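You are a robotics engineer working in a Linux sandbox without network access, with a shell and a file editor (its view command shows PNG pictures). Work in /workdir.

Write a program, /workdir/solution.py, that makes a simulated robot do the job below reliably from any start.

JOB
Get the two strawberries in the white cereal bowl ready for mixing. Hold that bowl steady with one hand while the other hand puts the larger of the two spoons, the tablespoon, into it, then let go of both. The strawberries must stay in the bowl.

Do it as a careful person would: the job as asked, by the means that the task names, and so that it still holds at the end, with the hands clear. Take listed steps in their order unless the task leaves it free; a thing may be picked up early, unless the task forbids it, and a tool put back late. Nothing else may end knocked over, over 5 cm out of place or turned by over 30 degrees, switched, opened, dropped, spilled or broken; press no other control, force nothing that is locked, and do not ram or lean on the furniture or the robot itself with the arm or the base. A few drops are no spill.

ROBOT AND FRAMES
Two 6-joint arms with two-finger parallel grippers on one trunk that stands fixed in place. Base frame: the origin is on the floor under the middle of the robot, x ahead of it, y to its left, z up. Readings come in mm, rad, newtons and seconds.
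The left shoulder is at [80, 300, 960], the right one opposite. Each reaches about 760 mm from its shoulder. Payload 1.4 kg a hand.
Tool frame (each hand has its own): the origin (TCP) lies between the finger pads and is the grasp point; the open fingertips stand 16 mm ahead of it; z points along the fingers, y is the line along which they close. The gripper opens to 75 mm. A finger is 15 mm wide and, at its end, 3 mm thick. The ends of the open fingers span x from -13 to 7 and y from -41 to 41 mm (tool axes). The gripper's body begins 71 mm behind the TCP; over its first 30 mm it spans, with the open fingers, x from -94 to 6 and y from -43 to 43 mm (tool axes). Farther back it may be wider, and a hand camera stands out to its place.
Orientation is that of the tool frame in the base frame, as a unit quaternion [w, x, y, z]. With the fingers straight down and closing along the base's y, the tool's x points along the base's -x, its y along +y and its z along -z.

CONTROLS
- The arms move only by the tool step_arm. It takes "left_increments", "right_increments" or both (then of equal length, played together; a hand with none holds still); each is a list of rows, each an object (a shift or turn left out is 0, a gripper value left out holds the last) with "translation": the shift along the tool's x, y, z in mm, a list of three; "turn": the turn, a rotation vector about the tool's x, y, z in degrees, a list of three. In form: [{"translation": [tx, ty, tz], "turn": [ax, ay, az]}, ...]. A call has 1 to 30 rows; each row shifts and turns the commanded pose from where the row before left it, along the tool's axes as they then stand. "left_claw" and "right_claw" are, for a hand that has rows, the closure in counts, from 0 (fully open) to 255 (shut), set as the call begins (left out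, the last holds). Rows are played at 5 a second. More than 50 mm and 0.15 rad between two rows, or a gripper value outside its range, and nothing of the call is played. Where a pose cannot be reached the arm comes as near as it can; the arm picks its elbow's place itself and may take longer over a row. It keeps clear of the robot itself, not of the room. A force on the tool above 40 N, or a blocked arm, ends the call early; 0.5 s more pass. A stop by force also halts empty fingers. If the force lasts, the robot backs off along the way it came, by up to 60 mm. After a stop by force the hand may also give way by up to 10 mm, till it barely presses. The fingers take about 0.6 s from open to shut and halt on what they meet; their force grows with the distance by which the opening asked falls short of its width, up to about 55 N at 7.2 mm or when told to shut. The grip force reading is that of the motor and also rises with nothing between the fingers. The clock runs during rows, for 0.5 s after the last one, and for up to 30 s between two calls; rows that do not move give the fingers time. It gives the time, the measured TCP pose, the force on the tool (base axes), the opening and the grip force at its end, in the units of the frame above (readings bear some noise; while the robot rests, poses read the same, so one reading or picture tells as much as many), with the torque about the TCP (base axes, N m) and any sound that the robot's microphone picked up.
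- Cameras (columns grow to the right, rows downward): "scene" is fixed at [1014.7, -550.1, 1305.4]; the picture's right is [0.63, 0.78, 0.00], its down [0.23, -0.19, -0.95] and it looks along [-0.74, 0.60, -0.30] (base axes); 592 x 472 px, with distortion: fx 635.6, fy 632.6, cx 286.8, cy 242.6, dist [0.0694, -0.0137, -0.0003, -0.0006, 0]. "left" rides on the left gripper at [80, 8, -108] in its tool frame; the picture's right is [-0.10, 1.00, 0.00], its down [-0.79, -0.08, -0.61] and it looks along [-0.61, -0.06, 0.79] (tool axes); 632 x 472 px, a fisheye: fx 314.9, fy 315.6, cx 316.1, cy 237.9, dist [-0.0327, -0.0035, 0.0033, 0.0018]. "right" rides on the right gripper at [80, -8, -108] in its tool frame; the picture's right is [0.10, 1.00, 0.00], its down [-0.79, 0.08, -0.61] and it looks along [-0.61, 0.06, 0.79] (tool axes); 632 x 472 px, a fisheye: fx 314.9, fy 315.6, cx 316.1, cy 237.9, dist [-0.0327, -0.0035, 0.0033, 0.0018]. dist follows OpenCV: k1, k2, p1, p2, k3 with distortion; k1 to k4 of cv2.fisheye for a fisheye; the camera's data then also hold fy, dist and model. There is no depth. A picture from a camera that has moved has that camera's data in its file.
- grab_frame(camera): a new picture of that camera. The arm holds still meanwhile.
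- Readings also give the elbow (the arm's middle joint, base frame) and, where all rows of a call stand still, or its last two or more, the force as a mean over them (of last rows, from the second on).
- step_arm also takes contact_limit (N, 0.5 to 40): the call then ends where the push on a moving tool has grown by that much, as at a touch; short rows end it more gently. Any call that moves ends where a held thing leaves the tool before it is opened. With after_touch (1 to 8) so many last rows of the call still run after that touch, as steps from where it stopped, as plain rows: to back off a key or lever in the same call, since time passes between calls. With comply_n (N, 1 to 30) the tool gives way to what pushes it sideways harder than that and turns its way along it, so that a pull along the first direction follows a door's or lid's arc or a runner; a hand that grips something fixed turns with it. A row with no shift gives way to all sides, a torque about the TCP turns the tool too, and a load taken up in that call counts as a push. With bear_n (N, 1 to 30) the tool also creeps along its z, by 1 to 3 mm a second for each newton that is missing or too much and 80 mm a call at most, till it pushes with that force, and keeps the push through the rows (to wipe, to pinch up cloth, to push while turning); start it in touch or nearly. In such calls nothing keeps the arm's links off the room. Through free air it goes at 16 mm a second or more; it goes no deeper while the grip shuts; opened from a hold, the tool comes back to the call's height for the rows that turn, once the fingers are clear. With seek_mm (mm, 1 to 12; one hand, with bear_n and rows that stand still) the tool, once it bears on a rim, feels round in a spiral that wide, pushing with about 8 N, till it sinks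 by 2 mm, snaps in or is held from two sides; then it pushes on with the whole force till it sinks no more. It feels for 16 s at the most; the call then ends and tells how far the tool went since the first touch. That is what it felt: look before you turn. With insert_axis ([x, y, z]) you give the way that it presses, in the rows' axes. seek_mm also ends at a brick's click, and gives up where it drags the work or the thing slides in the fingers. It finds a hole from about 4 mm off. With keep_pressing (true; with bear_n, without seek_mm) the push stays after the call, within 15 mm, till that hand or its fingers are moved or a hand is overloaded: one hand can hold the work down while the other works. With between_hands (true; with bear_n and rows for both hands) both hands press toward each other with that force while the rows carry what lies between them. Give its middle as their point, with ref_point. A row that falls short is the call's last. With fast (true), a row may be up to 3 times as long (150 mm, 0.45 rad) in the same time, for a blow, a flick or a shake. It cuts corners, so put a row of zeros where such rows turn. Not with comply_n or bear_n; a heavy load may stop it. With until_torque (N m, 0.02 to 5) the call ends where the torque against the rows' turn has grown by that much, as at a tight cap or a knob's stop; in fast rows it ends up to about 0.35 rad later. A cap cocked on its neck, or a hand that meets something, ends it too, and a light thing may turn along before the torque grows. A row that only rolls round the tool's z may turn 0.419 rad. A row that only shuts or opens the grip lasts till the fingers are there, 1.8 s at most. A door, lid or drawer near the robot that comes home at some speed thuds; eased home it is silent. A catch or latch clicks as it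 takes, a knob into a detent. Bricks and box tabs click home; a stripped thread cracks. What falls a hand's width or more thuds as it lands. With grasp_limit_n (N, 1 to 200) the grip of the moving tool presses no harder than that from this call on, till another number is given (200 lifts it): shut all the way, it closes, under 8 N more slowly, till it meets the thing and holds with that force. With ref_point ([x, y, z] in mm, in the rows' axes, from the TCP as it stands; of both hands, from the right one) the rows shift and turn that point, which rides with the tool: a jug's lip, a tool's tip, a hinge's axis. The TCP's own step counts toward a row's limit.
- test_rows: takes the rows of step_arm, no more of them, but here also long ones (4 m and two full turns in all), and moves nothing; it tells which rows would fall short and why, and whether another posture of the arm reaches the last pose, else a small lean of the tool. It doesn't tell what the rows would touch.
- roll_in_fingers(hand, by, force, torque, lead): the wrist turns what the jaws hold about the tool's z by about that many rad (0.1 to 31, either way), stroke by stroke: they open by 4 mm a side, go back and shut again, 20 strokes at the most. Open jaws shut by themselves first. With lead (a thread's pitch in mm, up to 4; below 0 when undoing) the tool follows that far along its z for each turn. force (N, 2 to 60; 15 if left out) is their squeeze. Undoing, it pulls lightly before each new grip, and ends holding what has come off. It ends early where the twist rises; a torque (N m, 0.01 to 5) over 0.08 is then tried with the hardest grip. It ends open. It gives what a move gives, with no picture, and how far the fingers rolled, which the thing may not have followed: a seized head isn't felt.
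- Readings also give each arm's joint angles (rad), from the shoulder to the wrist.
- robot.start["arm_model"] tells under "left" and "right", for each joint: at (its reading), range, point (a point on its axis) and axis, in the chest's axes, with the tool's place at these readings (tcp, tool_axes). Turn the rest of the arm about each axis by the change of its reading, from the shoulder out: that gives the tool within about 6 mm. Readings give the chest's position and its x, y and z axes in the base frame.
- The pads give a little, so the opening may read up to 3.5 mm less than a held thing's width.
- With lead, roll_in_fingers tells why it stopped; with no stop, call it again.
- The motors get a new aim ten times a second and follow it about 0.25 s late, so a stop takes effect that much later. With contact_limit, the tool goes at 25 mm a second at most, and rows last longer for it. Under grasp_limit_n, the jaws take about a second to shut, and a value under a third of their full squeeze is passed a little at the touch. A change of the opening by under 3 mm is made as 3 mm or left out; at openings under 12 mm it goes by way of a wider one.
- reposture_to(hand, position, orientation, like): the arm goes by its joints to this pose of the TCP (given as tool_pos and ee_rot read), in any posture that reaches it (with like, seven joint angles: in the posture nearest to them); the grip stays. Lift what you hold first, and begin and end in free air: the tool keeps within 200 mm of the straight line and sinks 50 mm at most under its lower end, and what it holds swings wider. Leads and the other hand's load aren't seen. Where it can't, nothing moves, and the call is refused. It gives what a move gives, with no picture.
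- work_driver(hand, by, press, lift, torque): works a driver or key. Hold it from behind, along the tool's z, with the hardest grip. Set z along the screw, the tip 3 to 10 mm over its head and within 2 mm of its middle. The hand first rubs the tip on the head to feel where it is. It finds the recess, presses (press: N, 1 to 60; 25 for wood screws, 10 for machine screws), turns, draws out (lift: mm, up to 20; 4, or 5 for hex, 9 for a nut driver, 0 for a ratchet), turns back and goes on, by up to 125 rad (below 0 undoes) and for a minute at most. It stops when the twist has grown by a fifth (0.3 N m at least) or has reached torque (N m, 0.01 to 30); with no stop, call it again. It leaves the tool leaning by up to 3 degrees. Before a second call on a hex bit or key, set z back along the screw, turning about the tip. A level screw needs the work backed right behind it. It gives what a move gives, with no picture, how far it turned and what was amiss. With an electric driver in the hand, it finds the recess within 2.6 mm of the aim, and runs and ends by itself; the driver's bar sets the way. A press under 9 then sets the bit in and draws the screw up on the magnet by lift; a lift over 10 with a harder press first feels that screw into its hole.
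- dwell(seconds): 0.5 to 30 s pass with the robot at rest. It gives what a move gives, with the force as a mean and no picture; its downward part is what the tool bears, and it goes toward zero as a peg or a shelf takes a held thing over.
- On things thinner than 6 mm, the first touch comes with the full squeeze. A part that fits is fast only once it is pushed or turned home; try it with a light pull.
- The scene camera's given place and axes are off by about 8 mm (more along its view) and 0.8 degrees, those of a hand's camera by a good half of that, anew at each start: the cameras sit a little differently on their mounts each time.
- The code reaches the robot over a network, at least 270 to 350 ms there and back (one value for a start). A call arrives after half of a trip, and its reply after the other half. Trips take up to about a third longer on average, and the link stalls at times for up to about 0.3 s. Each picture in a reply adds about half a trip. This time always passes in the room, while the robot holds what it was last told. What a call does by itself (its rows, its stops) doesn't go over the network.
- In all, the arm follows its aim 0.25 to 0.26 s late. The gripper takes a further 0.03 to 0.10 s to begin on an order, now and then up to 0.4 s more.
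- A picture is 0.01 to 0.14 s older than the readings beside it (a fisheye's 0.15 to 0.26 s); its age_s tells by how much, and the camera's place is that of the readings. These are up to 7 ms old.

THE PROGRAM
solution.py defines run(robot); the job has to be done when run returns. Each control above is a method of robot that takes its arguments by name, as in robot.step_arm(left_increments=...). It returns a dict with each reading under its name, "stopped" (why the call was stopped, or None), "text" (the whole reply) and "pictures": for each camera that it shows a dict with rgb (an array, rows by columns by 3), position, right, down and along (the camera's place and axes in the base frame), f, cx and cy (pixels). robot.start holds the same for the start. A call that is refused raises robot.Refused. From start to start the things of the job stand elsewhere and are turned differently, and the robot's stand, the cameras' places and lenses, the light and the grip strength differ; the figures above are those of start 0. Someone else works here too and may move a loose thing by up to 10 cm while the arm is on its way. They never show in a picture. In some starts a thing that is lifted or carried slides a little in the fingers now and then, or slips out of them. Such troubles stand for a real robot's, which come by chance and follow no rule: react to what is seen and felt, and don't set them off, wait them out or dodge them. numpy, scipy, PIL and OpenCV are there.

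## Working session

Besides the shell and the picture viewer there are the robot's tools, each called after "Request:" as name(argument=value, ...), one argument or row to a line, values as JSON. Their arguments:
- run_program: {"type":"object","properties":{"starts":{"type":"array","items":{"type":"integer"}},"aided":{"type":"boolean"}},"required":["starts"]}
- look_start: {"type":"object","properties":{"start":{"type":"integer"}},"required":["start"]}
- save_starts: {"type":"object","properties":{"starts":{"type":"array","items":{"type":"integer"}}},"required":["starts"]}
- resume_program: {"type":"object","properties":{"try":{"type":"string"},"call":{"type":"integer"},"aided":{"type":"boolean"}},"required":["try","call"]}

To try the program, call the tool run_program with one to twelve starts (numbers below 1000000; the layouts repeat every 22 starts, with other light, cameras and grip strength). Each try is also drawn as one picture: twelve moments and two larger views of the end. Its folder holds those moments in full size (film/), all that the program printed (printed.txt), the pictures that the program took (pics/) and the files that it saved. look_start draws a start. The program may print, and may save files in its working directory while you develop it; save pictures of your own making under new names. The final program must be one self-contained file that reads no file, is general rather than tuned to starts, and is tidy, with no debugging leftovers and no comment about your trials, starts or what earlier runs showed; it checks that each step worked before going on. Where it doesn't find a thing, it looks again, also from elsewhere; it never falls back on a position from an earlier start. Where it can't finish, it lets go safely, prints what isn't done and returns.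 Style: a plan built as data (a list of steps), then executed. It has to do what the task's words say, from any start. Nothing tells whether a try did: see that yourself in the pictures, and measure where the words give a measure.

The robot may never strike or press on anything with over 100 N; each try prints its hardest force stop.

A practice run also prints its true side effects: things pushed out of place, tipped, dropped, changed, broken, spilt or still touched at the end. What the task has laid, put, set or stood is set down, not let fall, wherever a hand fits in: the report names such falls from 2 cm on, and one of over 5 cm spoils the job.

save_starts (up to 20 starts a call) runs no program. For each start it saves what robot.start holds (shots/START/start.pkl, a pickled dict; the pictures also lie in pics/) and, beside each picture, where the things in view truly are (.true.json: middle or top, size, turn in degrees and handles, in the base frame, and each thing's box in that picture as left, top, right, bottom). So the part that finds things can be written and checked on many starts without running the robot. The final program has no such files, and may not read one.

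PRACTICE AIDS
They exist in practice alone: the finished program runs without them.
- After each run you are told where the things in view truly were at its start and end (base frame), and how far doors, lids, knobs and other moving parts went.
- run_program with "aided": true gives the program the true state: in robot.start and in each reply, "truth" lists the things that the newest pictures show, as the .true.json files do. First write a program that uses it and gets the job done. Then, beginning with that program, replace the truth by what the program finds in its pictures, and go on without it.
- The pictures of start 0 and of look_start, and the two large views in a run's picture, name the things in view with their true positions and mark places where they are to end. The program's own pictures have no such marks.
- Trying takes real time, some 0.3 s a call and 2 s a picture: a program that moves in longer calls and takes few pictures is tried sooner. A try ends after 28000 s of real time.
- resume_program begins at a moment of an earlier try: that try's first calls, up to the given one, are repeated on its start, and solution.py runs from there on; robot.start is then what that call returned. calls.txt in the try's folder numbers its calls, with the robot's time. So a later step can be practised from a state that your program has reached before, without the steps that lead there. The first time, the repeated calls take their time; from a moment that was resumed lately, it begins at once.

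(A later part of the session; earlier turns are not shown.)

Request:
run_program(
  starts=[220,221,223,225,226,228,232,236,237,240,241],
  aided=true,
)

```text
start 220: the program ran to its end; ended at 146 s after 76 calls; force stops 0; side effects: none; picture: runs/018_start220/film.png
truly, at the start (base frame, mm): tablespoon middle [513.0, 151.0, 910.0], turned -126.0 degrees; dessert bowl middle [600.0, -100.0, 934.0], turned -90.0 degrees; strawberry middle [582.0, -107.0, 921.0], turned -62.0 degrees; left island cupboard door middle [529.0, 179.0, 511.0], turned to 0.0 degrees (shut 0.0, open 108.0); right island cupboard door middle [529.0, -179.0, 511.0], turned to 0.0 degrees (shut 0.0, open 108.0); top utensil unit drawer middle [728.0, -582.0, 780.0], slid to 0.0 (shut 0.0, open 475.0); top cutlery unit drawer middle [728.0, 582.0, 780.0], slid to 0.0 (shut 0.0, open 475.0)
truly, at the end (base frame, mm): tablespoon middle [574.0, -55.0, 956.0], turned -56.0 degrees; dessert bowl middle [600.0, -100.0, 934.0], turned -91.0 degrees; strawberry middle [586.0, -114.0, 921.0], turned -63.0 degrees; strawberry middle [616.0, -86.0, 921.0], turned -78.0 degrees; strawberry slice middle [872.0, -36.0, 964.0], turned -121.0 degrees; glass bowl middle [907.0, 4.0, 943.0], turned -90.0 degrees; cutting board middle [900.0, 0.0, 909.0], turned -90.0 degrees; strawberry slice middle [907.0, 32.0, 956.0], turned 110.0 degrees; teaspoon middle [815.0, -400.0, 907.0], turned -15.0 degrees; strawberry slice middle [935.0, 2.0, 970.0], turned -155.0 degrees
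truly, parts that move: left island cupboard door turns from 0 (shut) to 108 (open) degrees: 0 at the start, 0 to 0 on the way, 0 at the end; right island cupboard door turns from 0 (shut) to 108 (open) degrees: 0 at the start, 0 to 0 on the way, 0 at the end; top utensil unit drawer slides from 0 (shut) to 475 (open) mm: 0 at the start, 0 to 0 on the way, 0 at the end; top cutlery unit drawer slides from 0 (shut) to 475 (open) mm: 0 at the start, 0 to 0 on the way, 0 at the end; clamshell lid turns from 0 (shut) to 180 (open) degrees: 180 at the start, 180 to 180 on the way, 180 at the end
Done: the tablespoon is in the bowl with the strawberries.

start 221: the program ran to its end; ended at 154 s after 79 calls; force stops 0; side effects: none; picture: runs/018_start221/film.png
truly, at the start (base frame, mm): tablespoon middle [532.0, 95.0, 910.0], turned -137.0 degrees; dessert bowl middle [500.0, -150.0, 934.0], turned -90.0 degrees; strawberry middle [482.0, -157.0, 921.0], turned -62.0 degrees; right island cupboard door middle [429.0, -229.0, 511.0], turned to 0.0 degrees (shut 0.0, open 108.0); left island cupboard door middle [429.0, 129.0, 511.0], turned to 0.0 degrees (shut 0.0, open 108.0)
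truly, at the end (base frame, mm): tablespoon middle [480.0, -113.0, 954.0], turned -58.0 degrees; dessert bowl middle [501.0, -152.0, 934.0], turned -93.0 degrees; strawberry middle [481.0, -158.0, 921.0], turned -68.0 degrees; strawberry middle [516.0, -138.0, 921.0], turned -81.0 degrees; strawberry slice middle [772.0, -86.0, 964.0], turned -121.0 degrees; strawberry slice middle [766.0, -43.0, 958.0], turned 0.0 degrees; strawberry slice middle [776.0, -66.0, 956.0], turned 68.0 degrees; strawberry slice middle [796.0, -80.0, 958.0], turned 11.0 degrees; strawberry slice middle [777.0, -27.0, 956.0], turned 157.0 degrees; strawberry slice middle [803.0, -81.0, 942.0], turned -104.0 degrees; strawberry slice middle [804.0, -41.0, 959.0], turned -82.0 degrees; strawberry slice middle [816.0, -78.0, 955.0], turned -32.0 degrees; glass bowl middle [807.0, -46.0, 943.0], turned -90.0 degrees; cutting board middle [800.0, -50.0, 909.0], turned -90.0 degrees; strawberry slice middle [822.0, -55.0, 960.0], turned 126.0 degrees; strawberry slice middle [807.0, -18.0, 956.0], turned 110.0 degrees
truly, parts that move: right island cupboard door turns from 0 (shut) to 108 (open) degrees: 0 at the start, 0 to 0 on the way, 0 at the end; left island cupboard door turns from 0 (shut) to 108 (open) degrees: 0 at the start, 0 to 0 on the way, 0 at the end; top cutlery unit drawer slides from 0 (shut) to 475 (open) mm: 0 at the start, 0 to 0 on the way, 0 at the end; top utensil unit drawer slides from 0 (shut) to 475 (open) mm: 0 at the start, 0 to 0 on the way, 0 at the end
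Done: the tablespoon is in the bowl with the strawberries.

start 223: the program ran to its end; ended at 106 s after 55 calls; force stops 0; side effects: none; picture: runs/018_start223/film.png
truly, at the start (base frame, mm): tablespoon middle [472.0, 190.0, 910.0], turned -65.0 degrees; dessert bowl middle [500.0, -50.0, 934.0], turned -90.0 degrees; strawberry middle [482.0, -57.0, 921.0], turned -62.0 degrees; left island cupboard door middle [429.0, 229.0, 511.0], turned to 0.0 degrees (shut 0.0, open 108.0); right island cupboard door middle [429.0, -129.0, 511.0], turned to 0.0 degrees (shut 0.0, open 108.0); top utensil unit drawer middle [628.0, -532.0, 780.0], slid to 0.0 (shut 0.0, open 475.0)
truly, at the end (base frame, mm): tablespoon middle [478.0, -12.0, 954.0], turned -60.0 degrees; dessert bowl middle [500.0, -51.0, 934.0], turned -91.0 degrees; strawberry middle [480.0, -57.0, 921.0], turned -67.0 degrees; strawberry middle [515.0, -37.0, 921.0], turned -79.0 degrees; strawberry slice middle [772.0, 14.0, 964.0], turned -121.0 degrees; strawberry slice middle [804.0, 59.0, 959.0], turned -82.0 degrees; glass bowl middle [807.0, 54.0, 943.0], turned -90.0 degrees; cutting board middle [800.0, 50.0, 909.0], turned -90.0 degrees; strawberry slice middle [822.0, 45.0, 960.0], turned 126.0 degrees; strawberry slice middle [807.0, 82.0, 956.0], turned 110.0 degrees; strawberry slice middle [835.0, 52.0, 970.0], turned -155.0 degrees; teaspoon middle [715.0, -350.0, 907.0], turned -15.0 degrees; strawberry slice middle [837.0, 69.0, 955.0], turned 4.0 degrees; strawberry slice middle [844.0, 66.0, 960.0], turned 86.0 degrees
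truly, parts that move: left island cupboard door turns from 0 (shut) to 108 (open) degrees: 0 at the start, 0 to 0 on the way, 0 at the end; right island cupboard door turns from 0 (shut) to 108 (open) degrees: 0 at the start, 0 to 0 on the way, 0 at the end; top utensil unit drawer slides from 0 (shut) to 475 (open) mm: 0 at the start, 0 to 0 on the way, 0 at the end; top cutlery unit drawer slides from 0 (shut) to 475 (open) mm: 0 at the start, 0 to 0 on the way, 0 at the end; clamshell lid turns from 0 (shut) to 180 (open) degrees: 180 at the start, 180 to 180 on the way, 180 at the end
Done: the tablespoon is in the bowl with the strawberries.

start 225: the program ran to its end; ended at 108 s after 56 calls; force stops 0; side effects: none; picture: runs/018_start225/film.png
truly, at the start (base frame, mm): tablespoon middle [494.0, 200.0, 910.0], turned -16.0 degrees; dessert bowl middle [500.0, -50.0, 934.0], turned -90.0 degrees; strawberry middle [482.0, -57.0, 921.0], turned -62.0 degrees; left island cupboard door middle [429.0, 229.0, 511.0], turned to 0.0 degrees (shut 0.0, open 108.0); right island cupboard door middle [429.0, -129.0, 511.0], turned to 0.0 degrees (shut 0.0, open 108.0)
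truly, at the end (base frame, mm): tablespoon middle [482.0, -3.0, 957.0], turned -59.0 degrees; dessert bowl middle [501.0, -51.0, 934.0], turned -92.0 degrees; strawberry middle [498.0, -71.0, 921.0], turned -58.0 degrees; strawberry middle [516.0, -37.0, 921.0], turned -79.0 degrees; strawberry slice middle [772.0, 14.0, 964.0], turned -121.0 degrees; strawberry slice middle [766.0, 57.0, 958.0], turned 0.0 degrees; strawberry slice middle [804.0, 59.0, 959.0], turned -82.0 degrees; glass bowl middle [807.0, 54.0, 943.0], turned -90.0 degrees; cutting board middle [800.0, 50.0, 909.0], turned -90.0 degrees; strawberry slice middle [822.0, 45.0, 960.0], turned 126.0 degrees; strawberry slice middle [807.0, 82.0, 956.0], turned 110.0 degrees; strawberry slice middle [835.0, 52.0, 970.0], turned -155.0 degrees; teaspoon middle [715.0, -350.0, 907.0], turned -15.0 degrees; strawberry slice middle [837.0, 69.0, 955.0], turned 4.0 degrees; strawberry slice middle [844.0, 66.0, 960.0], turned 86.0 degrees
truly, parts that move: left island cupboard door turns from 0 (shut) to 108 (open) degrees: 0 at the start, 0 to 0 on the way, 0 at the end; right island cupboard door turns from 0 (shut) to 108 (open) degrees: 0 at the start, 0 to 0 on the way, 0 at the end; top cutlery unit drawer slides from 0 (shut) to 475 (open) mm: 0 at the start, 0 to 0 on the way, 0 at the end; top utensil unit drawer slides from 0 (shut) to 475 (open) mm: 0 at the start, 0 to 0 on the way, 0 at the end
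Done: the tablespoon is in the bowl with the strawberries.

start 226: the program ran to its end; ended at 102 s after 51 calls; force stops 0; side effects: none; picture: runs/018_start226/film.png
truly, at the start (base frame, mm): tablespoon middle [510.0, 81.0, 910.0], turned -89.0 degrees; dessert bowl middle [450.0, -150.0, 934.0], turned -90.0 degrees; strawberry middle [432.0, -157.0, 921.0], turned -62.0 degrees; strawberry middle [466.0, -136.0, 921.0], turned -79.0 degrees; top cutlery unit drawer middle [578.0, 532.0, 780.0], slid to 0.0 (shut 0.0, open 475.0)
truly, at the end (base frame, mm): tablespoon middle [431.0, -110.0, 954.0], turned -63.0 degrees; dessert bowl middle [451.0, -151.0, 934.0], turned -92.0 degrees; strawberry middle [431.0, -156.0, 921.0], turned -47.0 degrees; strawberry middle [465.0, -137.0, 921.0], turned -80.0 degrees; strawberry slice middle [722.0, -86.0, 964.0], turned -121.0 degrees; strawberry slice middle [716.0, -43.0, 958.0], turned 0.0 degrees; strawberry slice middle [726.0, -66.0, 956.0], turned 68.0 degrees; strawberry slice middle [746.0, -80.0, 958.0], turned 11.0 degrees; strawberry slice middle [727.0, -27.0, 956.0], turned 157.0 degrees; strawberry slice middle [754.0, -41.0, 959.0], turned -82.0 degrees; glass bowl middle [757.0, -46.0, 943.0], turned -90.0 degrees; cutting board middle [750.0, -50.0, 909.0], turned -90.0 degrees; strawberry slice middle [757.0, -18.0, 956.0], turned 110.0 degrees; strawberry slice middle [772.0, -55.0, 960.0], turned 126.0 degrees; strawberry slice middle [785.0, -48.0, 970.0], turned -155.0 degrees; strawberry slice middle [787.0, -31.0, 955.0], turned 4.0 degrees
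truly, parts that move: top cutlery unit drawer slides from 0 (shut) to 475 (open) mm: 0 at the start, 0 to 0 on the way, 0 at the end
Done: the tablespoon is in the bowl with the strawberries.

start 228: the program ran to its end; ended at 107 s after 53 calls; force stops 0; side effects: none; picture: runs/018_start228/film.png
truly, at the start (base frame, mm): tablespoon middle [385.0, 180.0, 910.0], turned -82.0 degrees; dessert bowl middle [450.0, -150.0, 934.0], turned -90.0 degrees; strawberry middle [432.0, -157.0, 921.0], turned -62.0 degrees; strawberry middle [466.0, -136.0, 921.0], turned -79.0 degrees; top cutlery unit drawer middle [578.0, 532.0, 780.0], slid to 0.0 (shut 0.0, open 475.0)
truly, at the end (base frame, mm): tablespoon middle [436.0, -111.0, 954.0], turned -62.0 degrees; dessert bowl middle [451.0, -152.0, 934.0], turned -93.0 degrees; strawberry middle [438.0, -170.0, 921.0], turned -69.0 degrees; strawberry middle [466.0, -137.0, 921.0], turned -78.0 degrees; strawberry slice middle [722.0, -86.0, 964.0], turned -121.0 degrees; strawberry slice middle [716.0, -43.0, 958.0], turned 0.0 degrees; strawberry slice middle [726.0, -66.0, 956.0], turned 68.0 degrees; strawberry slice middle [746.0, -80.0, 958.0], turned 11.0 degrees; strawberry slice middle [727.0, -27.0, 956.0], turned 157.0 degrees; strawberry slice middle [754.0, -41.0, 959.0], turned -82.0 degrees; glass bowl middle [757.0, -46.0, 943.0], turned -90.0 degrees; cutting board middle [750.0, -50.0, 909.0], turned -90.0 degrees; strawberry slice middle [772.0, -55.0, 960.0], turned 126.0 degrees; strawberry slice middle [757.0, -18.0, 956.0], turned 110.0 degrees; strawberry slice middle [785.0, -48.0, 970.0], turned -155.0 degrees; strawberry slice middle [787.0, -31.0,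 955.0], turned 4.0 degrees
truly, parts that move: top cutlery unit drawer slides from 0 (shut) to 475 (open) mm: 0 at the start, 0 to 0 on the way, 0 at the end
Done: the tablespoon is in the bowl with the strawberries.

start 232: the program ran to its end; ended at 110 s after 53 calls; force stops 0; side effects: none; picture: runs/018_start232/film.png
truly, at the start (base frame, mm): tablespoon middle [470.0, 188.0, 910.0], turned 18.0 degrees; dessert bowl middle [550.0, -100.0, 934.0], turned -90.0 degrees; strawberry middle [532.0, -107.0, 921.0], turned -62.0 degrees; strawberry middle [566.0, -86.0, 921.0], turned -79.0 degrees; right island cupboard door middle [479.0, -179.0, 511.0], turned to 0.0 degrees (shut 0.0, open 108.0); left island cupboard door middle [479.0, 179.0, 511.0], turned to 0.0 degrees (shut 0.0, open 108.0)
truly, at the end (base frame, mm): tablespoon middle [532.0, -63.0, 954.0], turned -58.0 degrees; dessert bowl middle [560.0, -101.0, 934.0], turned -99.0 degrees; strawberry middle [543.0, -89.0, 923.0], turned -33.0 degrees; strawberry middle [579.0, -90.0, 920.0], turned -107.0 degrees; strawberry slice middle [822.0, -36.0, 964.0], turned -121.0 degrees; strawberry slice middle [854.0, 9.0, 959.0], turned -82.0 degrees; glass bowl middle [857.0, 4.0, 943.0], turned -90.0 degrees; cutting board middle [850.0, 0.0, 909.0], turned -90.0 degrees; strawberry slice middle [872.0, -5.0, 960.0], turned 126.0 degrees; strawberry slice middle [857.0, 32.0, 956.0], turned 110.0 degrees; teaspoon middle [765.0, -400.0, 907.0], turned -15.0 degrees; strawberry slice middle [885.0, 2.0, 970.0], turned -155.0 degrees; strawberry slice middle [894.0, 16.0, 960.0], turned 86.0 degrees
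truly, parts that move: right island cupboard door turns from 0 (shut) to 108 (open) degrees: 0 at the start, 0 to 0 on the way, 0 at the end; left island cupboard door turns from 0 (shut) to 108 (open) degrees: 0 at the start, 0 to 0 on the way, 0 at the end; top cutlery unit drawer slides from 0 (shut) to 475 (open) mm: 0 at the start, 0 to 0 on the way, 0 at the end; top utensil unit drawer slides from 0 (shut) to 475 (open) mm: 0 at the start, 0 to 0 on the way, 0 at the end
Done: the tablespoon is in the bowl with the strawberries.

start 236: the program ran to its end; ended at 109 s after 55 calls; force stops 0; side effects: none; picture: runs/018_start236/film.png
truly, at the start (base frame, mm): tablespoon middle [422.0, 202.0, 910.0], turned -62.0 degrees; dessert bowl middle [500.0, -100.0, 934.0], turned -90.0 degrees; strawberry middle [482.0, -107.0, 921.0], turned -62.0 degrees; strawberry middle [516.0, -86.0, 921.0], turned -79.0 degrees; top cutlery unit drawer middle [628.0, 582.0, 780.0], slid to 0.0 (shut 0.0, open 475.0); right island cupboard door middle [429.0, -179.0, 511.0], turned to 0.0 degrees (shut 0.0, open 108.0)
truly, at the end (base frame, mm): tablespoon middle [480.0, -64.0, 954.0], turned -55.0 degrees; dessert bowl middle [501.0, -101.0, 934.0], turned -92.0 degrees; strawberry middle [488.0, -120.0, 921.0], turned -66.0 degrees; strawberry middle [516.0, -86.0, 921.0], turned -77.0 degrees; strawberry slice middle [772.0, -36.0, 964.0], turned -121.0 degrees; strawberry slice middle [766.0, 7.0, 958.0], turned 0.0 degrees; strawberry slice middle [804.0, 9.0, 959.0], turned -82.0 degrees; glass bowl middle [807.0, 4.0, 943.0], turned -90.0 degrees; cutting board middle [800.0, 0.0, 909.0], turned -90.0 degrees; strawberry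 slice middle [807.0, 32.0, 956.0], turned 110.0 degrees; strawberry slice middle [822.0, -5.0, 960.0], turned 126.0 degrees; strawberry slice middle [835.0, 2.0, 970.0], turned -155.0 degrees; strawberry slice middle [837.0, 19.0, 955.0], turned 4.0 degrees; teaspoon middle [715.0, -400.0, 907.0], turned -15.0 degrees; strawberry slice middle [844.0, 16.0, 960.0], turned 86.0 degrees
truly, parts that move: top cutlery unit drawer slides from 0 (shut) to 475 (open) mm: 0 at the start, 0 to 0 on the way, 0 at the end; right island cupboard door turns from 0 (shut) to 108 (open) degrees: 0 at the start, 0 to 0 on the way, 0 at the end; top utensil unit drawer slides from 0 (shut) to 475 (open) mm: 0 at the start, 0 to 0 on the way, 0 at the end
Done: the tablespoon is in the bowl with the strawberries.

start 237: the program ran to its end; ended at 167 s after 80 calls; force stops 0; side effects: none; picture: runs/018_start237/film.png
truly, at the start (base frame, mm): tablespoon middle [433.0, 124.0, 910.0], turned -88.0 degrees; dessert bowl middle [500.0, -150.0, 934.0], turned -90.0 degrees; strawberry middle [482.0, -157.0, 921.0], turned -62.0 degrees; right island cupboard door middle [429.0, -229.0, 511.0], turned to 0.0 degrees (shut 0.0, open 108.0); left island cupboard door middle [429.0, 129.0, 511.0], turned to 0.0 degrees (shut 0.0, open 108.0); top cutlery unit drawer middle [628.0, 532.0, 780.0], slid to 0.0 (shut 0.0, open 475.0)
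truly, at the end (base frame, mm): tablespoon middle [470.0, -106.0, 957.0], turned -55.0 degrees; dessert bowl middle [499.0, -152.0, 934.0], turned -91.0 degrees; strawberry middle [488.0, -164.0, 921.0], turned -66.0 degrees; strawberry middle [516.0, -142.0, 920.0], turned -89.0 degrees; strawberry slice middle [772.0, -86.0, 964.0], turned -121.0 degrees; strawberry slice middle [804.0, -41.0, 959.0], turned -82.0 degrees; glass bowl middle [807.0, -46.0, 943.0], turned -90.0 degrees; cutting board middle [800.0, -50.0, 909.0], turned -90.0 degrees; strawberry slice middle [807.0, -18.0, 956.0], turned 110.0 degrees; strawberry slice middle [822.0, -55.0, 960.0], turned 126.0 degrees; strawberry slice middle [835.0, -48.0, 970.0], turned -155.0 degrees; strawberry slice middle [837.0, -31.0, 955.0], turned 4.0 degrees; strawberry slice middle [844.0, -34.0, 960.0], turned 86.0 degrees; teaspoon middle [715.0, -450.0, 907.0], turned -15.0 degrees
truly, parts that move: right island cupboard door turns from 0 (shut) to 108 (open) degrees: 0 at the start, 0 to 0 on the way, 0 at the end; left island cupboard door turns from 0 (shut) to 108 (open) degrees: 0 at the start, 0 to 0 on the way, 0 at the end; top cutlery unit drawer slides from 0 (shut) to 475 (open) mm: 0 at the start, 0 to 0 on the way, 0 at the end; top utensil unit drawer slides from 0 (shut) to 475 (open) mm: 0 at the start, 0 to 0 on the way, 0 at the end; clamshell lid turns from 0 (shut) to 180 (open) degrees: 180 at the start, 180 to 180 on the way, 180 at the end
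Could not bring the tablespoon over the bowl: the tablespoon is no longer where it lay.
Done: the tablespoon is in the bowl with the strawberries.

start 240: the program ran to its end; ended at 107 s after 55 calls; force stops 0; side effects: none; picture: runs/018_start240/film.png
truly, at the start (base frame, mm): tablespoon middle [481.0, 121.0, 910.0], turned -30.0 degrees; dessert bowl middle [550.0, -50.0, 934.0], turned -90.0 degrees; strawberry middle [532.0, -57.0, 921.0], turned -62.0 degrees; left island cupboard door middle [479.0, 229.0, 511.0], turned to 0.0 degrees (shut 0.0, open 108.0); right island cupboard door middle [479.0, -129.0, 511.0], turned to 0.0 degrees (shut 0.0, open 108.0); top utensil unit drawer middle [678.0, -532.0, 780.0], slid to 0.0 (shut 0.0, open 475.0)
truly, at the end (base frame, mm): tablespoon middle [528.0, -11.0, 954.0], turned -57.0 degrees; dessert bowl middle [551.0, -50.0, 934.0], turned -91.0 degrees; strawberry middle [531.0, -55.0, 921.0], turned -57.0 degrees; strawberry middle [566.0, -36.0, 921.0], turned -78.0 degrees; strawberry slice middle [822.0, 14.0, 964.0], turned -121.0 degrees; strawberry slice middle [854.0, 59.0, 959.0], turned -82.0 degrees; cutting board middle [850.0, 50.0, 909.0], turned -90.0 degrees; glass bowl middle [857.0, 54.0, 943.0], turned -90.0 degrees; strawberry slice middle [872.0, 45.0, 960.0], turned 126.0 degrees; teaspoon middle [765.0, -350.0, 907.0], turned -15.0 degrees; strawberry slice middle [857.0, 82.0, 956.0], turned 110.0 degrees; strawberry slice middle [885.0, 52.0, 970.0], turned -155.0 degrees; strawberry slice middle [887.0, 69.0, 955.0], turned 4.0 degrees
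truly, parts that move: left island cupboard door turns from 0 (shut) to 108 (open) degrees: 0 at the start, 0 to 0 on the way, 0 at the end; right island cupboard door turns from 0 (shut) to 108 (open) degrees: 0 at the start, 0 to 0 on the way, 0 at the end; top utensil unit drawer slides from 0 (shut) to 475 (open) mm: 0 at the start, 0 to 0 on the way, 0 at the end
Done: the tablespoon is in the bowl with the strawberries.

start 241: the program ran to its end; ended at 195 s after 102 calls; force stops 0; side effects: none; picture: runs/018_start241/film.png
truly, at the start (base frame, mm): tablespoon middle [418.0, 117.0, 910.0], turned -48.0 degrees; dessert bowl middle [500.0, -100.0, 934.0], turned -90.0 degrees; strawberry middle [482.0, -107.0, 921.0], turned -62.0 degrees; strawberry middle [516.0, -86.0, 921.0], turned -79.0 degrees; right island cupboard door middle [429.0, -179.0, 511.0], turned to 0.0 degrees (shut 0.0, open 108.0); left island cupboard door middle [429.0, 179.0, 511.0], turned to 0.0 degrees (shut 0.0, open 108.0)
truly, at the end (base frame, mm): tablespoon middle [484.0, -67.0, 955.0], turned -55.0 degrees; dessert bowl middle [503.0, -103.0, 934.0], turned -98.0 degrees; strawberry middle [495.0, -123.0, 921.0], turned -65.0 degrees; strawberry middle [519.0, -89.0, 921.0], turned -91.0 degrees; strawberry slice middle [772.0, -36.0, 964.0], turned -121.0 degrees; strawberry slice middle [777.0, 23.0, 956.0], turned 157.0 degrees; strawberry slice middle [804.0, 9.0, 959.0], turned -82.0 degrees; glass bowl middle [807.0, 4.0, 943.0], turned -90.0 degrees; cutting board middle [800.0, 0.0, 909.0], turned -90.0 degrees; strawberry slice middle [822.0, -5.0, 960.0], turned 126.0 degrees; strawberry slice middle [807.0, 32.0,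 956.0], turned 110.0 degrees; strawberry slice middle [835.0, 2.0, 970.0], turned -155.0 degrees; strawberry slice middle [837.0, 19.0, 955.0], turned 4.0 degrees; teaspoon middle [715.0, -400.0, 907.0], turned -15.0 degrees; strawberry slice middle [844.0, 16.0, 960.0], turned 86.0 degrees
truly, parts that move: right island cupboard door turns from 0 (shut) to 108 (open) degrees: 0 at the start, 0 to 0 on the way, 0 at the end; left island cupboard door turns from 0 (shut) to 108 (open) degrees: 0 at the start, 0 to 0 on the way, 0 at the end; top cutlery unit drawer slides from 0 (shut) to 475 (open) mm: 0 at the start, 0 to 0 on the way, 0 at the end; top utensil unit drawer slides from 0 (shut) to 475 (open) mm: 0 at the start, 0 to 0 on the way, 0 at the end
Could not bring the tablespoon over the bowl: the tablespoon is no longer where it lay.
Done: the tablespoon is in the bowl with the strawberries.
```

```bash
cd /workdir/dev && python sumry.py 018; echo; grep -v "     lag" ../runs/018_start232/dbg.txt | cut -c1-220 | sed -n 18,80p
```

```text
220 L0 S0.49 shift (-38,5,10,0) -40 88.13 0.3 s0.48T s0.5T w11.3 t5 S0.44 way (63,-57,20) s0.46T s0.55F w12.4 t5 r0.56 r0.65 ck0.52/233.74 in0.47 DONE END rel (-26,45) z956 t18 bowl moved (0,0) y-91.0
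221 L1 S0.54 shift (-52,-15,10,0) -50 88.82 0.3 s0.44T s0.43T w1.6 t78 S0.52 way (45,-57,14) s0.42T s0.4F w14.4 t4 r0.65 r0.7 ck0.68/289.02 in0.5 DONE END rel (-21,39) z954 t20 bowl moved (1,-2) y-93.0
223 L3 S0.32 way (42,-62,20) s0.45T s0.44F w13.4 t4 r0.61 r0.68 ck0.6/175.48 in0.35 DONE END rel (-22,39) z954 t21 bowl moved (0,-1) y-91.0
225 L5 S0.55 way (42,-62,20) s0.5T s0.54F w12.6 t3 r0.7 r0.68 ck0.53/348.04 in0.35 DONE END rel (-19,48) z957 t16 bowl moved (1,-1) y-92.0
226 L6 S0.51 way (45,-62,20) s0.44T s0.44F w13.4 t4 r0.64 r0.61 ck0.61/318.47 in0.37 DONE END rel (-20,41) z954 t20 bowl moved (1,-1) y-92.0
228 L8 S0.47 way (45,-62,20) s0.44T s0.35F w14.3 t3 r0.7 r0.71 ck0.66/451.88 in0.36 DONE END rel (-15,41) z954 t19 bowl moved (1,-2) y-93.0
232 L12 S0.43 way (57,-57,20) s0.54T s0.57F w13.2 t3 r0.57 r0.69 ck0.36/286.28 in0.37 DONE END rel (-28,38) z954 t22 bowl moved (10,-1) y-99.0
236 L16 S0.53 way (45,-57,20) s0.6T s0.54F w13.4 t3 r0.64 r0.63 ck0.61/304.72 in0.38 DONE END rel (-21,37) z954 t19 bowl moved (1,-1) y-92.0
237 L17 S0.43 S0.51 way (45,-57,14) s0.1T ! the tablespoon is no longer S0.4 S0.55 way (45,-57,14) s0.43T s0.55F w12.0 t0 r0.73 r0.66 ck0.66/417.96 in0.51 DONE END rel (-29,46) z957 t15 bowl moved (-1,-2) y-91.0
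240 L20 S0.59 way (48,-57,20) s0.56T s0.69F w13.8 t3 r0.6 r0.63 ck0.35/61.95 in0.4 DONE END rel (-23,39) z954 t20 bowl moved (1,0) y-91.0
241 L21 S0.42 way (45,-57,20) s0.12T ! the tablespoon is no longer S0.51 S0.62 shift (-52,5,0,0) -10 379 0 s0.36T s0.52T w13.8 t4 S0.45 way (45,-57,20) s0.47T s0.58F w13.0 t4 r0.71 r0.69 ck0.64/463.91 in0.43 DONE END rel (-19,36) z955 t18 bowl moved (3,-3) y-98.0

scene spoon [471.89, 176.2, 900.0] 17.39 0.46
  c11 t26 l n7 [434.4, 188.0, 1050.0] F [-1.7, -0.3, -0.1] w 75.1  {'left_claw': 0} travel<point_at<locate 
  c12 pic 4 left look<locate<find_spoon<execute | spoon [470.0, 188.0, 910.0] y18.0 t1 |  bowl [550.0, -100.0, 934.0] y-90.0 t0
   lies 0.43 0.31
see_spoon [473.85, 183.94, 899.1] 19.66 0.43
  c13 t31 l n9 [390.5, 373.7, 1047.1] F [5.3, 2.0, 3.8] w 75.1   travel<stand_aside<left_aside 
  c14 t36 r n20 [505.2, -135.7, 1027.3] F [-5.5, -1.4, -2.4] w 75.1   travel<hold_bowl<execute 
  c15 pic 5 right look<sight_bowl<hold_bowl<execute | spoon [470.0, 188.0, 910.0] y18.0 t1 |  bowl [550.0, -100.0, 934.0] y-90.0 t0
sight_bowl [567.87, -96.75, 913.32] [-0.33, -5.65, 0.0] 0.74 rim [561.18, -96.36, 980.99]
  c16 t38 r n5 [496.6, -145.1, 994.3] F [5.4, 2.5, 1.5] w 40.0  {'right_claw': 119} move<steer<hold_bowl 
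  c17 pic 6 right look<sight_bowl<hold_bowl<execute | spoon [470.0, 188.0, 910.0] y18.0 t1 |  bowl [550.0, -100.0, 934.0] y-90.0 t0
sight_bowl [563.05, -96.56, 915.98] [-1.61, -5.63, -0.06] 0.53 rim [556.37, -94.65, 983.62]
  c18 t41 r n3 [498.8, -147.8, 992.5] F [-3.1, -1.7, -1.4] w 40.0   move<steer<hold_bowl 
  c19 t42 r n4 [507.1, -145.6, 984.5] F [-2.2, -0.4, 0.1] w 40.0   move<steer<hold_bowl 
at rim [-2.39, 3.17, -3.15]
  c20 t47 r n8 [508.3, -142.6, 982.5] F [-0.5, -0.4, 0.1] w 4.6  {'right_claw': 255, 'grasp_limit_n': 10} fingers<hold_bowl<execute 
  c21 pic 7 right look<sight_bowl<hold_bowl<execute | spoon [470.0, 188.0, 910.0] y18.0 t1 |  bowl [560.0, -101.0, 935.0] y-99.0 t2
sight_bowl [564.96, -97.4, 918.23] [0.78, -3.72, 0.03] 0.56 rim [560.54, -98.33, 986.08]
way (57, -57, 20)
  c22 t53 l n20 [425.8, 166.5, 970.2] F [1.9, -0.6, 1.2] w 75.1   travel<take_spoon<bring_spoon 
  c23 pic 8 left look<sight_spoon<take_spoon<bring_spoon | spoon [470.0, 188.0, 910.0] y18.0 t1 |  bowl [560.0, -101.0, 935.0] y-99.0 t2
   lies 0.54 0.56
sight_spoon [-0.73, 2.76, 0.0] -0.59 z -2.65 1.0 0.54 True
  c24 t57 l n11 [423.9, 167.9, 940.2] F [5.9, -2.9, 0.8] w 40.0  {'left_claw': 119} take_spoon<bring_spoon<execute 
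  c25 pic 9 left look<sight_spoon<take_spoon<bring_spoon | spoon [470.0, 188.0, 910.0] y18.0 t1 |  bowl [560.0, -101.0, 935.0] y-99.0 t2
   lies 0.57 0.34
sight_spoon [6.77, -2.23, 0.0] -1.31 z -5.74 0.9 0.57 False
  c26 t60 l n5 [423.2, 166.5, 928.5] F [1.7, -2.2, -0.5] w 28.1  {'left_claw': 160} move<steer<take_spoon 
  c27 t62 l n4 [425.6, 166.1, 918.5] F [-0.3, -0.5, 2.1] w 28.1   move<steer<take_spoon 
  c28 t63 l n3 [426.4, 165.0, 916.9] F [-0.5, 0.2, 3.6] w 27.8   move<feel_down<take_spoon 
touch [-3.68, -2.39, -0.12] [2.58, -1.64, 3.15]
  c29 t65 l n3 [426.6, 166.1, 917.4] F [0.0, 0.9, -1.1] w 28.1   move<ease_up<take_spoon 
  c30 t66 l n2 [425.8, 166.3, 917.8] F [-0.5, 0.7, -1.9] w 28.1   move<ease_up<take_spoon 
  c31 t67 l n2 [424.7, 167.5, 918.1] F [0.1, 0.7, -1.8] w 28.1   move<ease_up<take_spoon 
  c32 t70 l n8 [424.8, 167.6, 920.3] F [1.7, -1.6, 0.2] w 13.2  {'left_claw': 255, 'grasp_limit_n': 200} fingers<take_spoon<bring_spoon 
  c33 pic 10 left look<take_spoon<bring_spoon<execute | spoon [471.0, 186.0, 910.0] y19.0 t3 |  bowl [560.0, -101.0, 935.0] y-99.0 t2
sag 9.21 lift 26.0 25
  c34 t72 l n3 [422.7, 168.4, 939.2] F [0.6, 0.1, -3.2] w 13.2   carry<bring_spoon<execute 
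  c35 pic 11 left look<carry<bring_spoon<execute | spoon [469.0, 188.0, 928.0] y19.0 t4 |  bowl [560.0, -101.0, 935.0] y-99.0 t2
  c36 t78 l n24 [507.4, -11.8, 1020.2] F [-5.3, 2.0, -2.1] w 13.2   carry<bring_spoon<execute 
  c37 pic 12 left look<carry<bring_spoon<execute | spoon [536.0, -50.0, 1005.0] y-56.0 t2 |  bowl [560.0, -101.0, 935.0] y-99.0 t2
  c38 pic 13 left look<sight_rest<lay_spoon_in<execute | spoon [536.0, -50.0, 1005.0] y-56.0 t2 |  bowl [560.0, -101.0, 935.0] y-99.0 t2
sight_rest [-1.53, -6.94, 12.73] [-2.19, 1.34, 0.0] 0.57
     LEANT 2.14 4.24
  c39 t83 l n10 [506.2, -27.3, 1019.9] F [-8.4, 5.7, -4.3] w 13.2   move<steer<lay_spoon_in 
  c40 pic 14 left look<sight_rest<lay_spoon_in<execute | spoon [531.0, -61.0, 991.0] y-57.0 t20 |  bowl [560.0, -101.0, 935.0] y-99.0 t2
sight_rest [-0.65, -6.76, 11.68] [-2.16, 1.75, 0.0] 0.69
  c41 t86 l n4 [506.0, -26.0, 991.7] F [-9.7, 5.6, -4.2] w 13.2   move<steer<lay_spoon_in 
  c42 t87 l n3 [507.7, -27.3, 985.8] F [7.7, -4.8, 2.5] w 13.2   move<feel_down<lay_spoon_in 
  c43 t89 l n3 [509.3, -28.1, 984.6] F [6.6, -4.8, 4.1] w 13.2   move<feel_down<lay_spoon_in 
  c44 pic 15 left look<lay_spoon_in<execute | spoon [533.0, -63.0, 955.0] y-57.0 t20 |  bowl [560.0, -101.0, 935.0] y-99.0 t1
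  c45 pic 16 scene scene<lay_spoon_in<execute | spoon [533.0, -63.0, 955.0] y-57.0 t20 |  bowl [560.0, -101.0, 935.0] y-99.0 t1
  c46 t92 l n4 [509.3, -28.3, 984.4] F [0.8, 0.3, 0.1] w 46.2  {'left_claw': 99, 'grasp_limit_n': 200} fingers<release_spoon<execute 
     LEANT -10.53 3.54
  c47 t94 l n5 [509.7, -27.9, 1043.5] F [-4.7, 3.5, -3.1] w 46.2   move<rise<release_spoon 
  c48 t96 r n4 [508.7, -144.5, 980.9] F [-1.6, 0.5, 0.0] w 45.4  {'right_claw': 99, 'grasp_limit_n': 200} fingers<release_bowl<execute 
  c49 t99 r n7 [489.2, -143.2, 1015.1] F [0.6, -0.8, -1.9] w 45.4   move<release_bowl<execute 
  c50 t103 l n18 [388.1, 371.8, 1048.9] F [-2.1, -0.3, -2.9] w 46.2   travel<stand_aside<left_aside 
  c51 t107 r n14 [491.2, -128.9, 1072.0] F [-5.1, -2.9, -4.3] w 75.1  {'right_claw': 0} travel<point_at<check_bowl 
  c52 pic 17 right look<check_bowl<execute | spoon [532.0, -63.0, 954.0] y-58.0 t22 |  bowl [560.0, -101.0, 934.0] y-99.0 t0
check [584.04, -87.12, 918.86] 0.36 286.28
   lies 0.37 0.21
in_bowl [534.37, -62.68, 961.4] -42.66 [-8.01, -13.23, 18.36] 0.37
```

View /workdir/runs/018_start241/film.png

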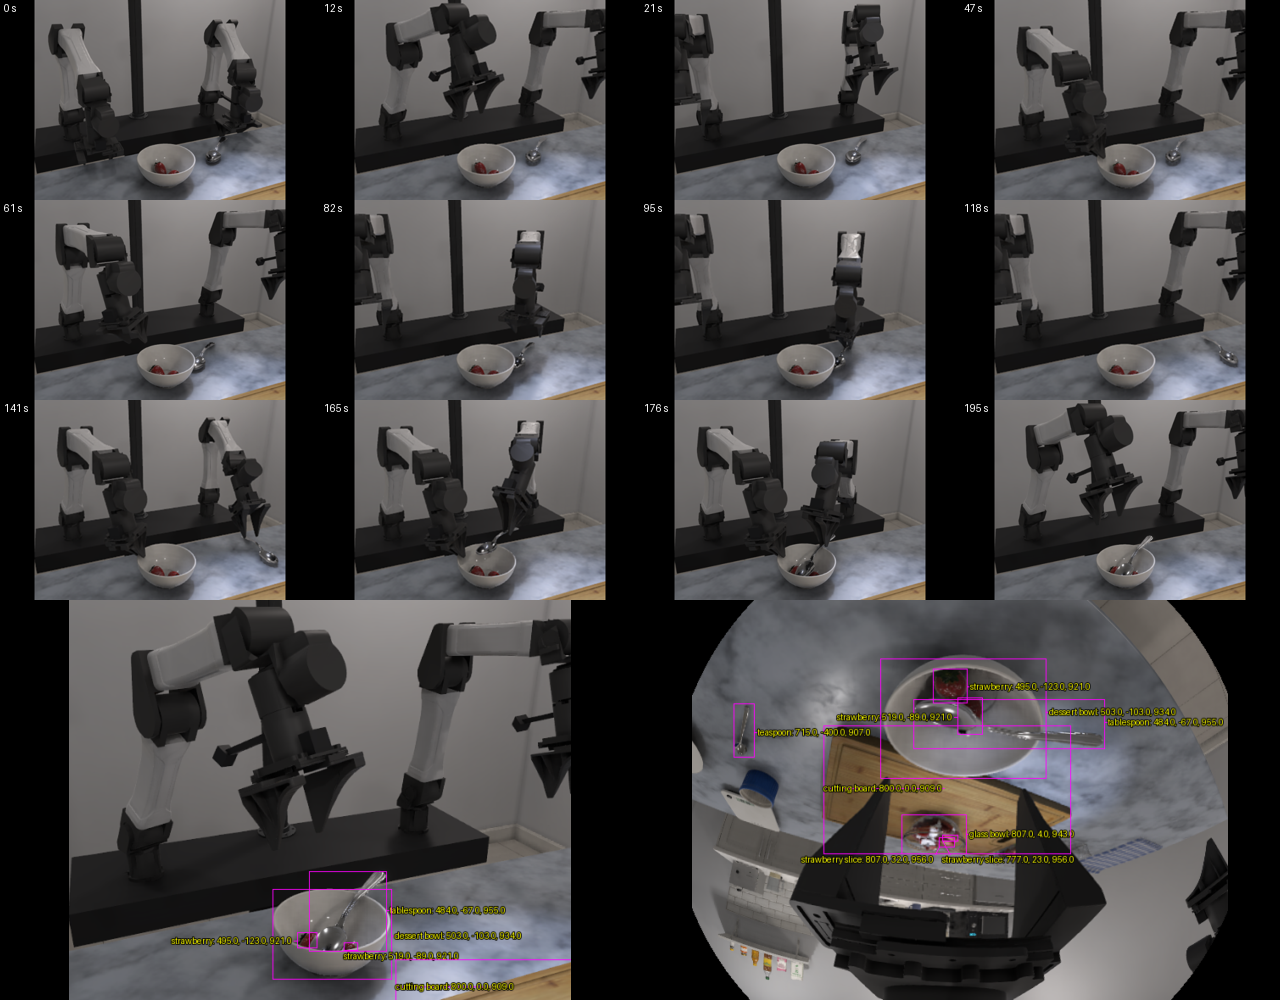

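```bash
cd /workdir/dev && cat t_stats.py | head -60; ls ../runs | wc -l; ls
```

```text
import glob,re
R=[]
for d in sorted(glob.glob('/workdir/runs/0*_start*')):
    try: L=open(d+'/dbg.txt').read().split('\n')
    except: continue
    if int(d.split('/')[-1][:3])<8: continue
    cur=None
    for l in L:
        if l.startswith('shift ('): cur=[eval(l[6:l.index(')')+1]),d.split('/')[-1][:3]+'/'+d.split('start')[1]];ev=[]
        if cur is None: continue
        t=re.search(r'spoon \[.*?\] y\S+ t(\d+)',l)
        if 'sight_spoon' in l and t and not ev: ev.append('t0='+t[1])
        if 'fingers<take_spoon' in l: ev.append('w'+re.search(r' w ([0-9.]+)',l)[1])
        if t and ('look<take_spoon' in l or 'look<carry' in l): ev.append(t[1])
        if 'left the tool' in l and 'PRINT' not in l: ev.append('SLIP')
        if t and 'find_spoon' in l and ' left ' in l:
            if len(ev)>1: R.append((cur,ev+['->'+t[1]]))
            cur=None
for c,e in sorted(R,key=lambda r:(r[0][0][0],abs(r[0][0][2]))): print(*[int(x) for x in c[0]],c[1],*e)
85
a.png
above.pkl
above_pics.py
aided1.py
b.png
build.sh
c.png
cam.py
core.py
data.py
debug.py
ev.sh
kin.py
m0.png
m1.png
m2.png
main.py
main_v1.py
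main_v2.py
main_v3.py
main_v4.py
mont.py
reach.py
showlog.py
sumry.py
survey.py
t.py
t19.py
t_bowl.py
t_car.py
t_car2.py
t_close.py
t_edge.py
t_end.py
t_fing.py
t_fing2.py
t_flip.py
t_mc.py
t_model.py
t_plan.py
t_plan2.py
t_scene.py
t_side.py
t_side2.py
t_stats.py
t_view.py
v.sh
v_field.py
v_raw.py
v_scene.py
vision.py
```

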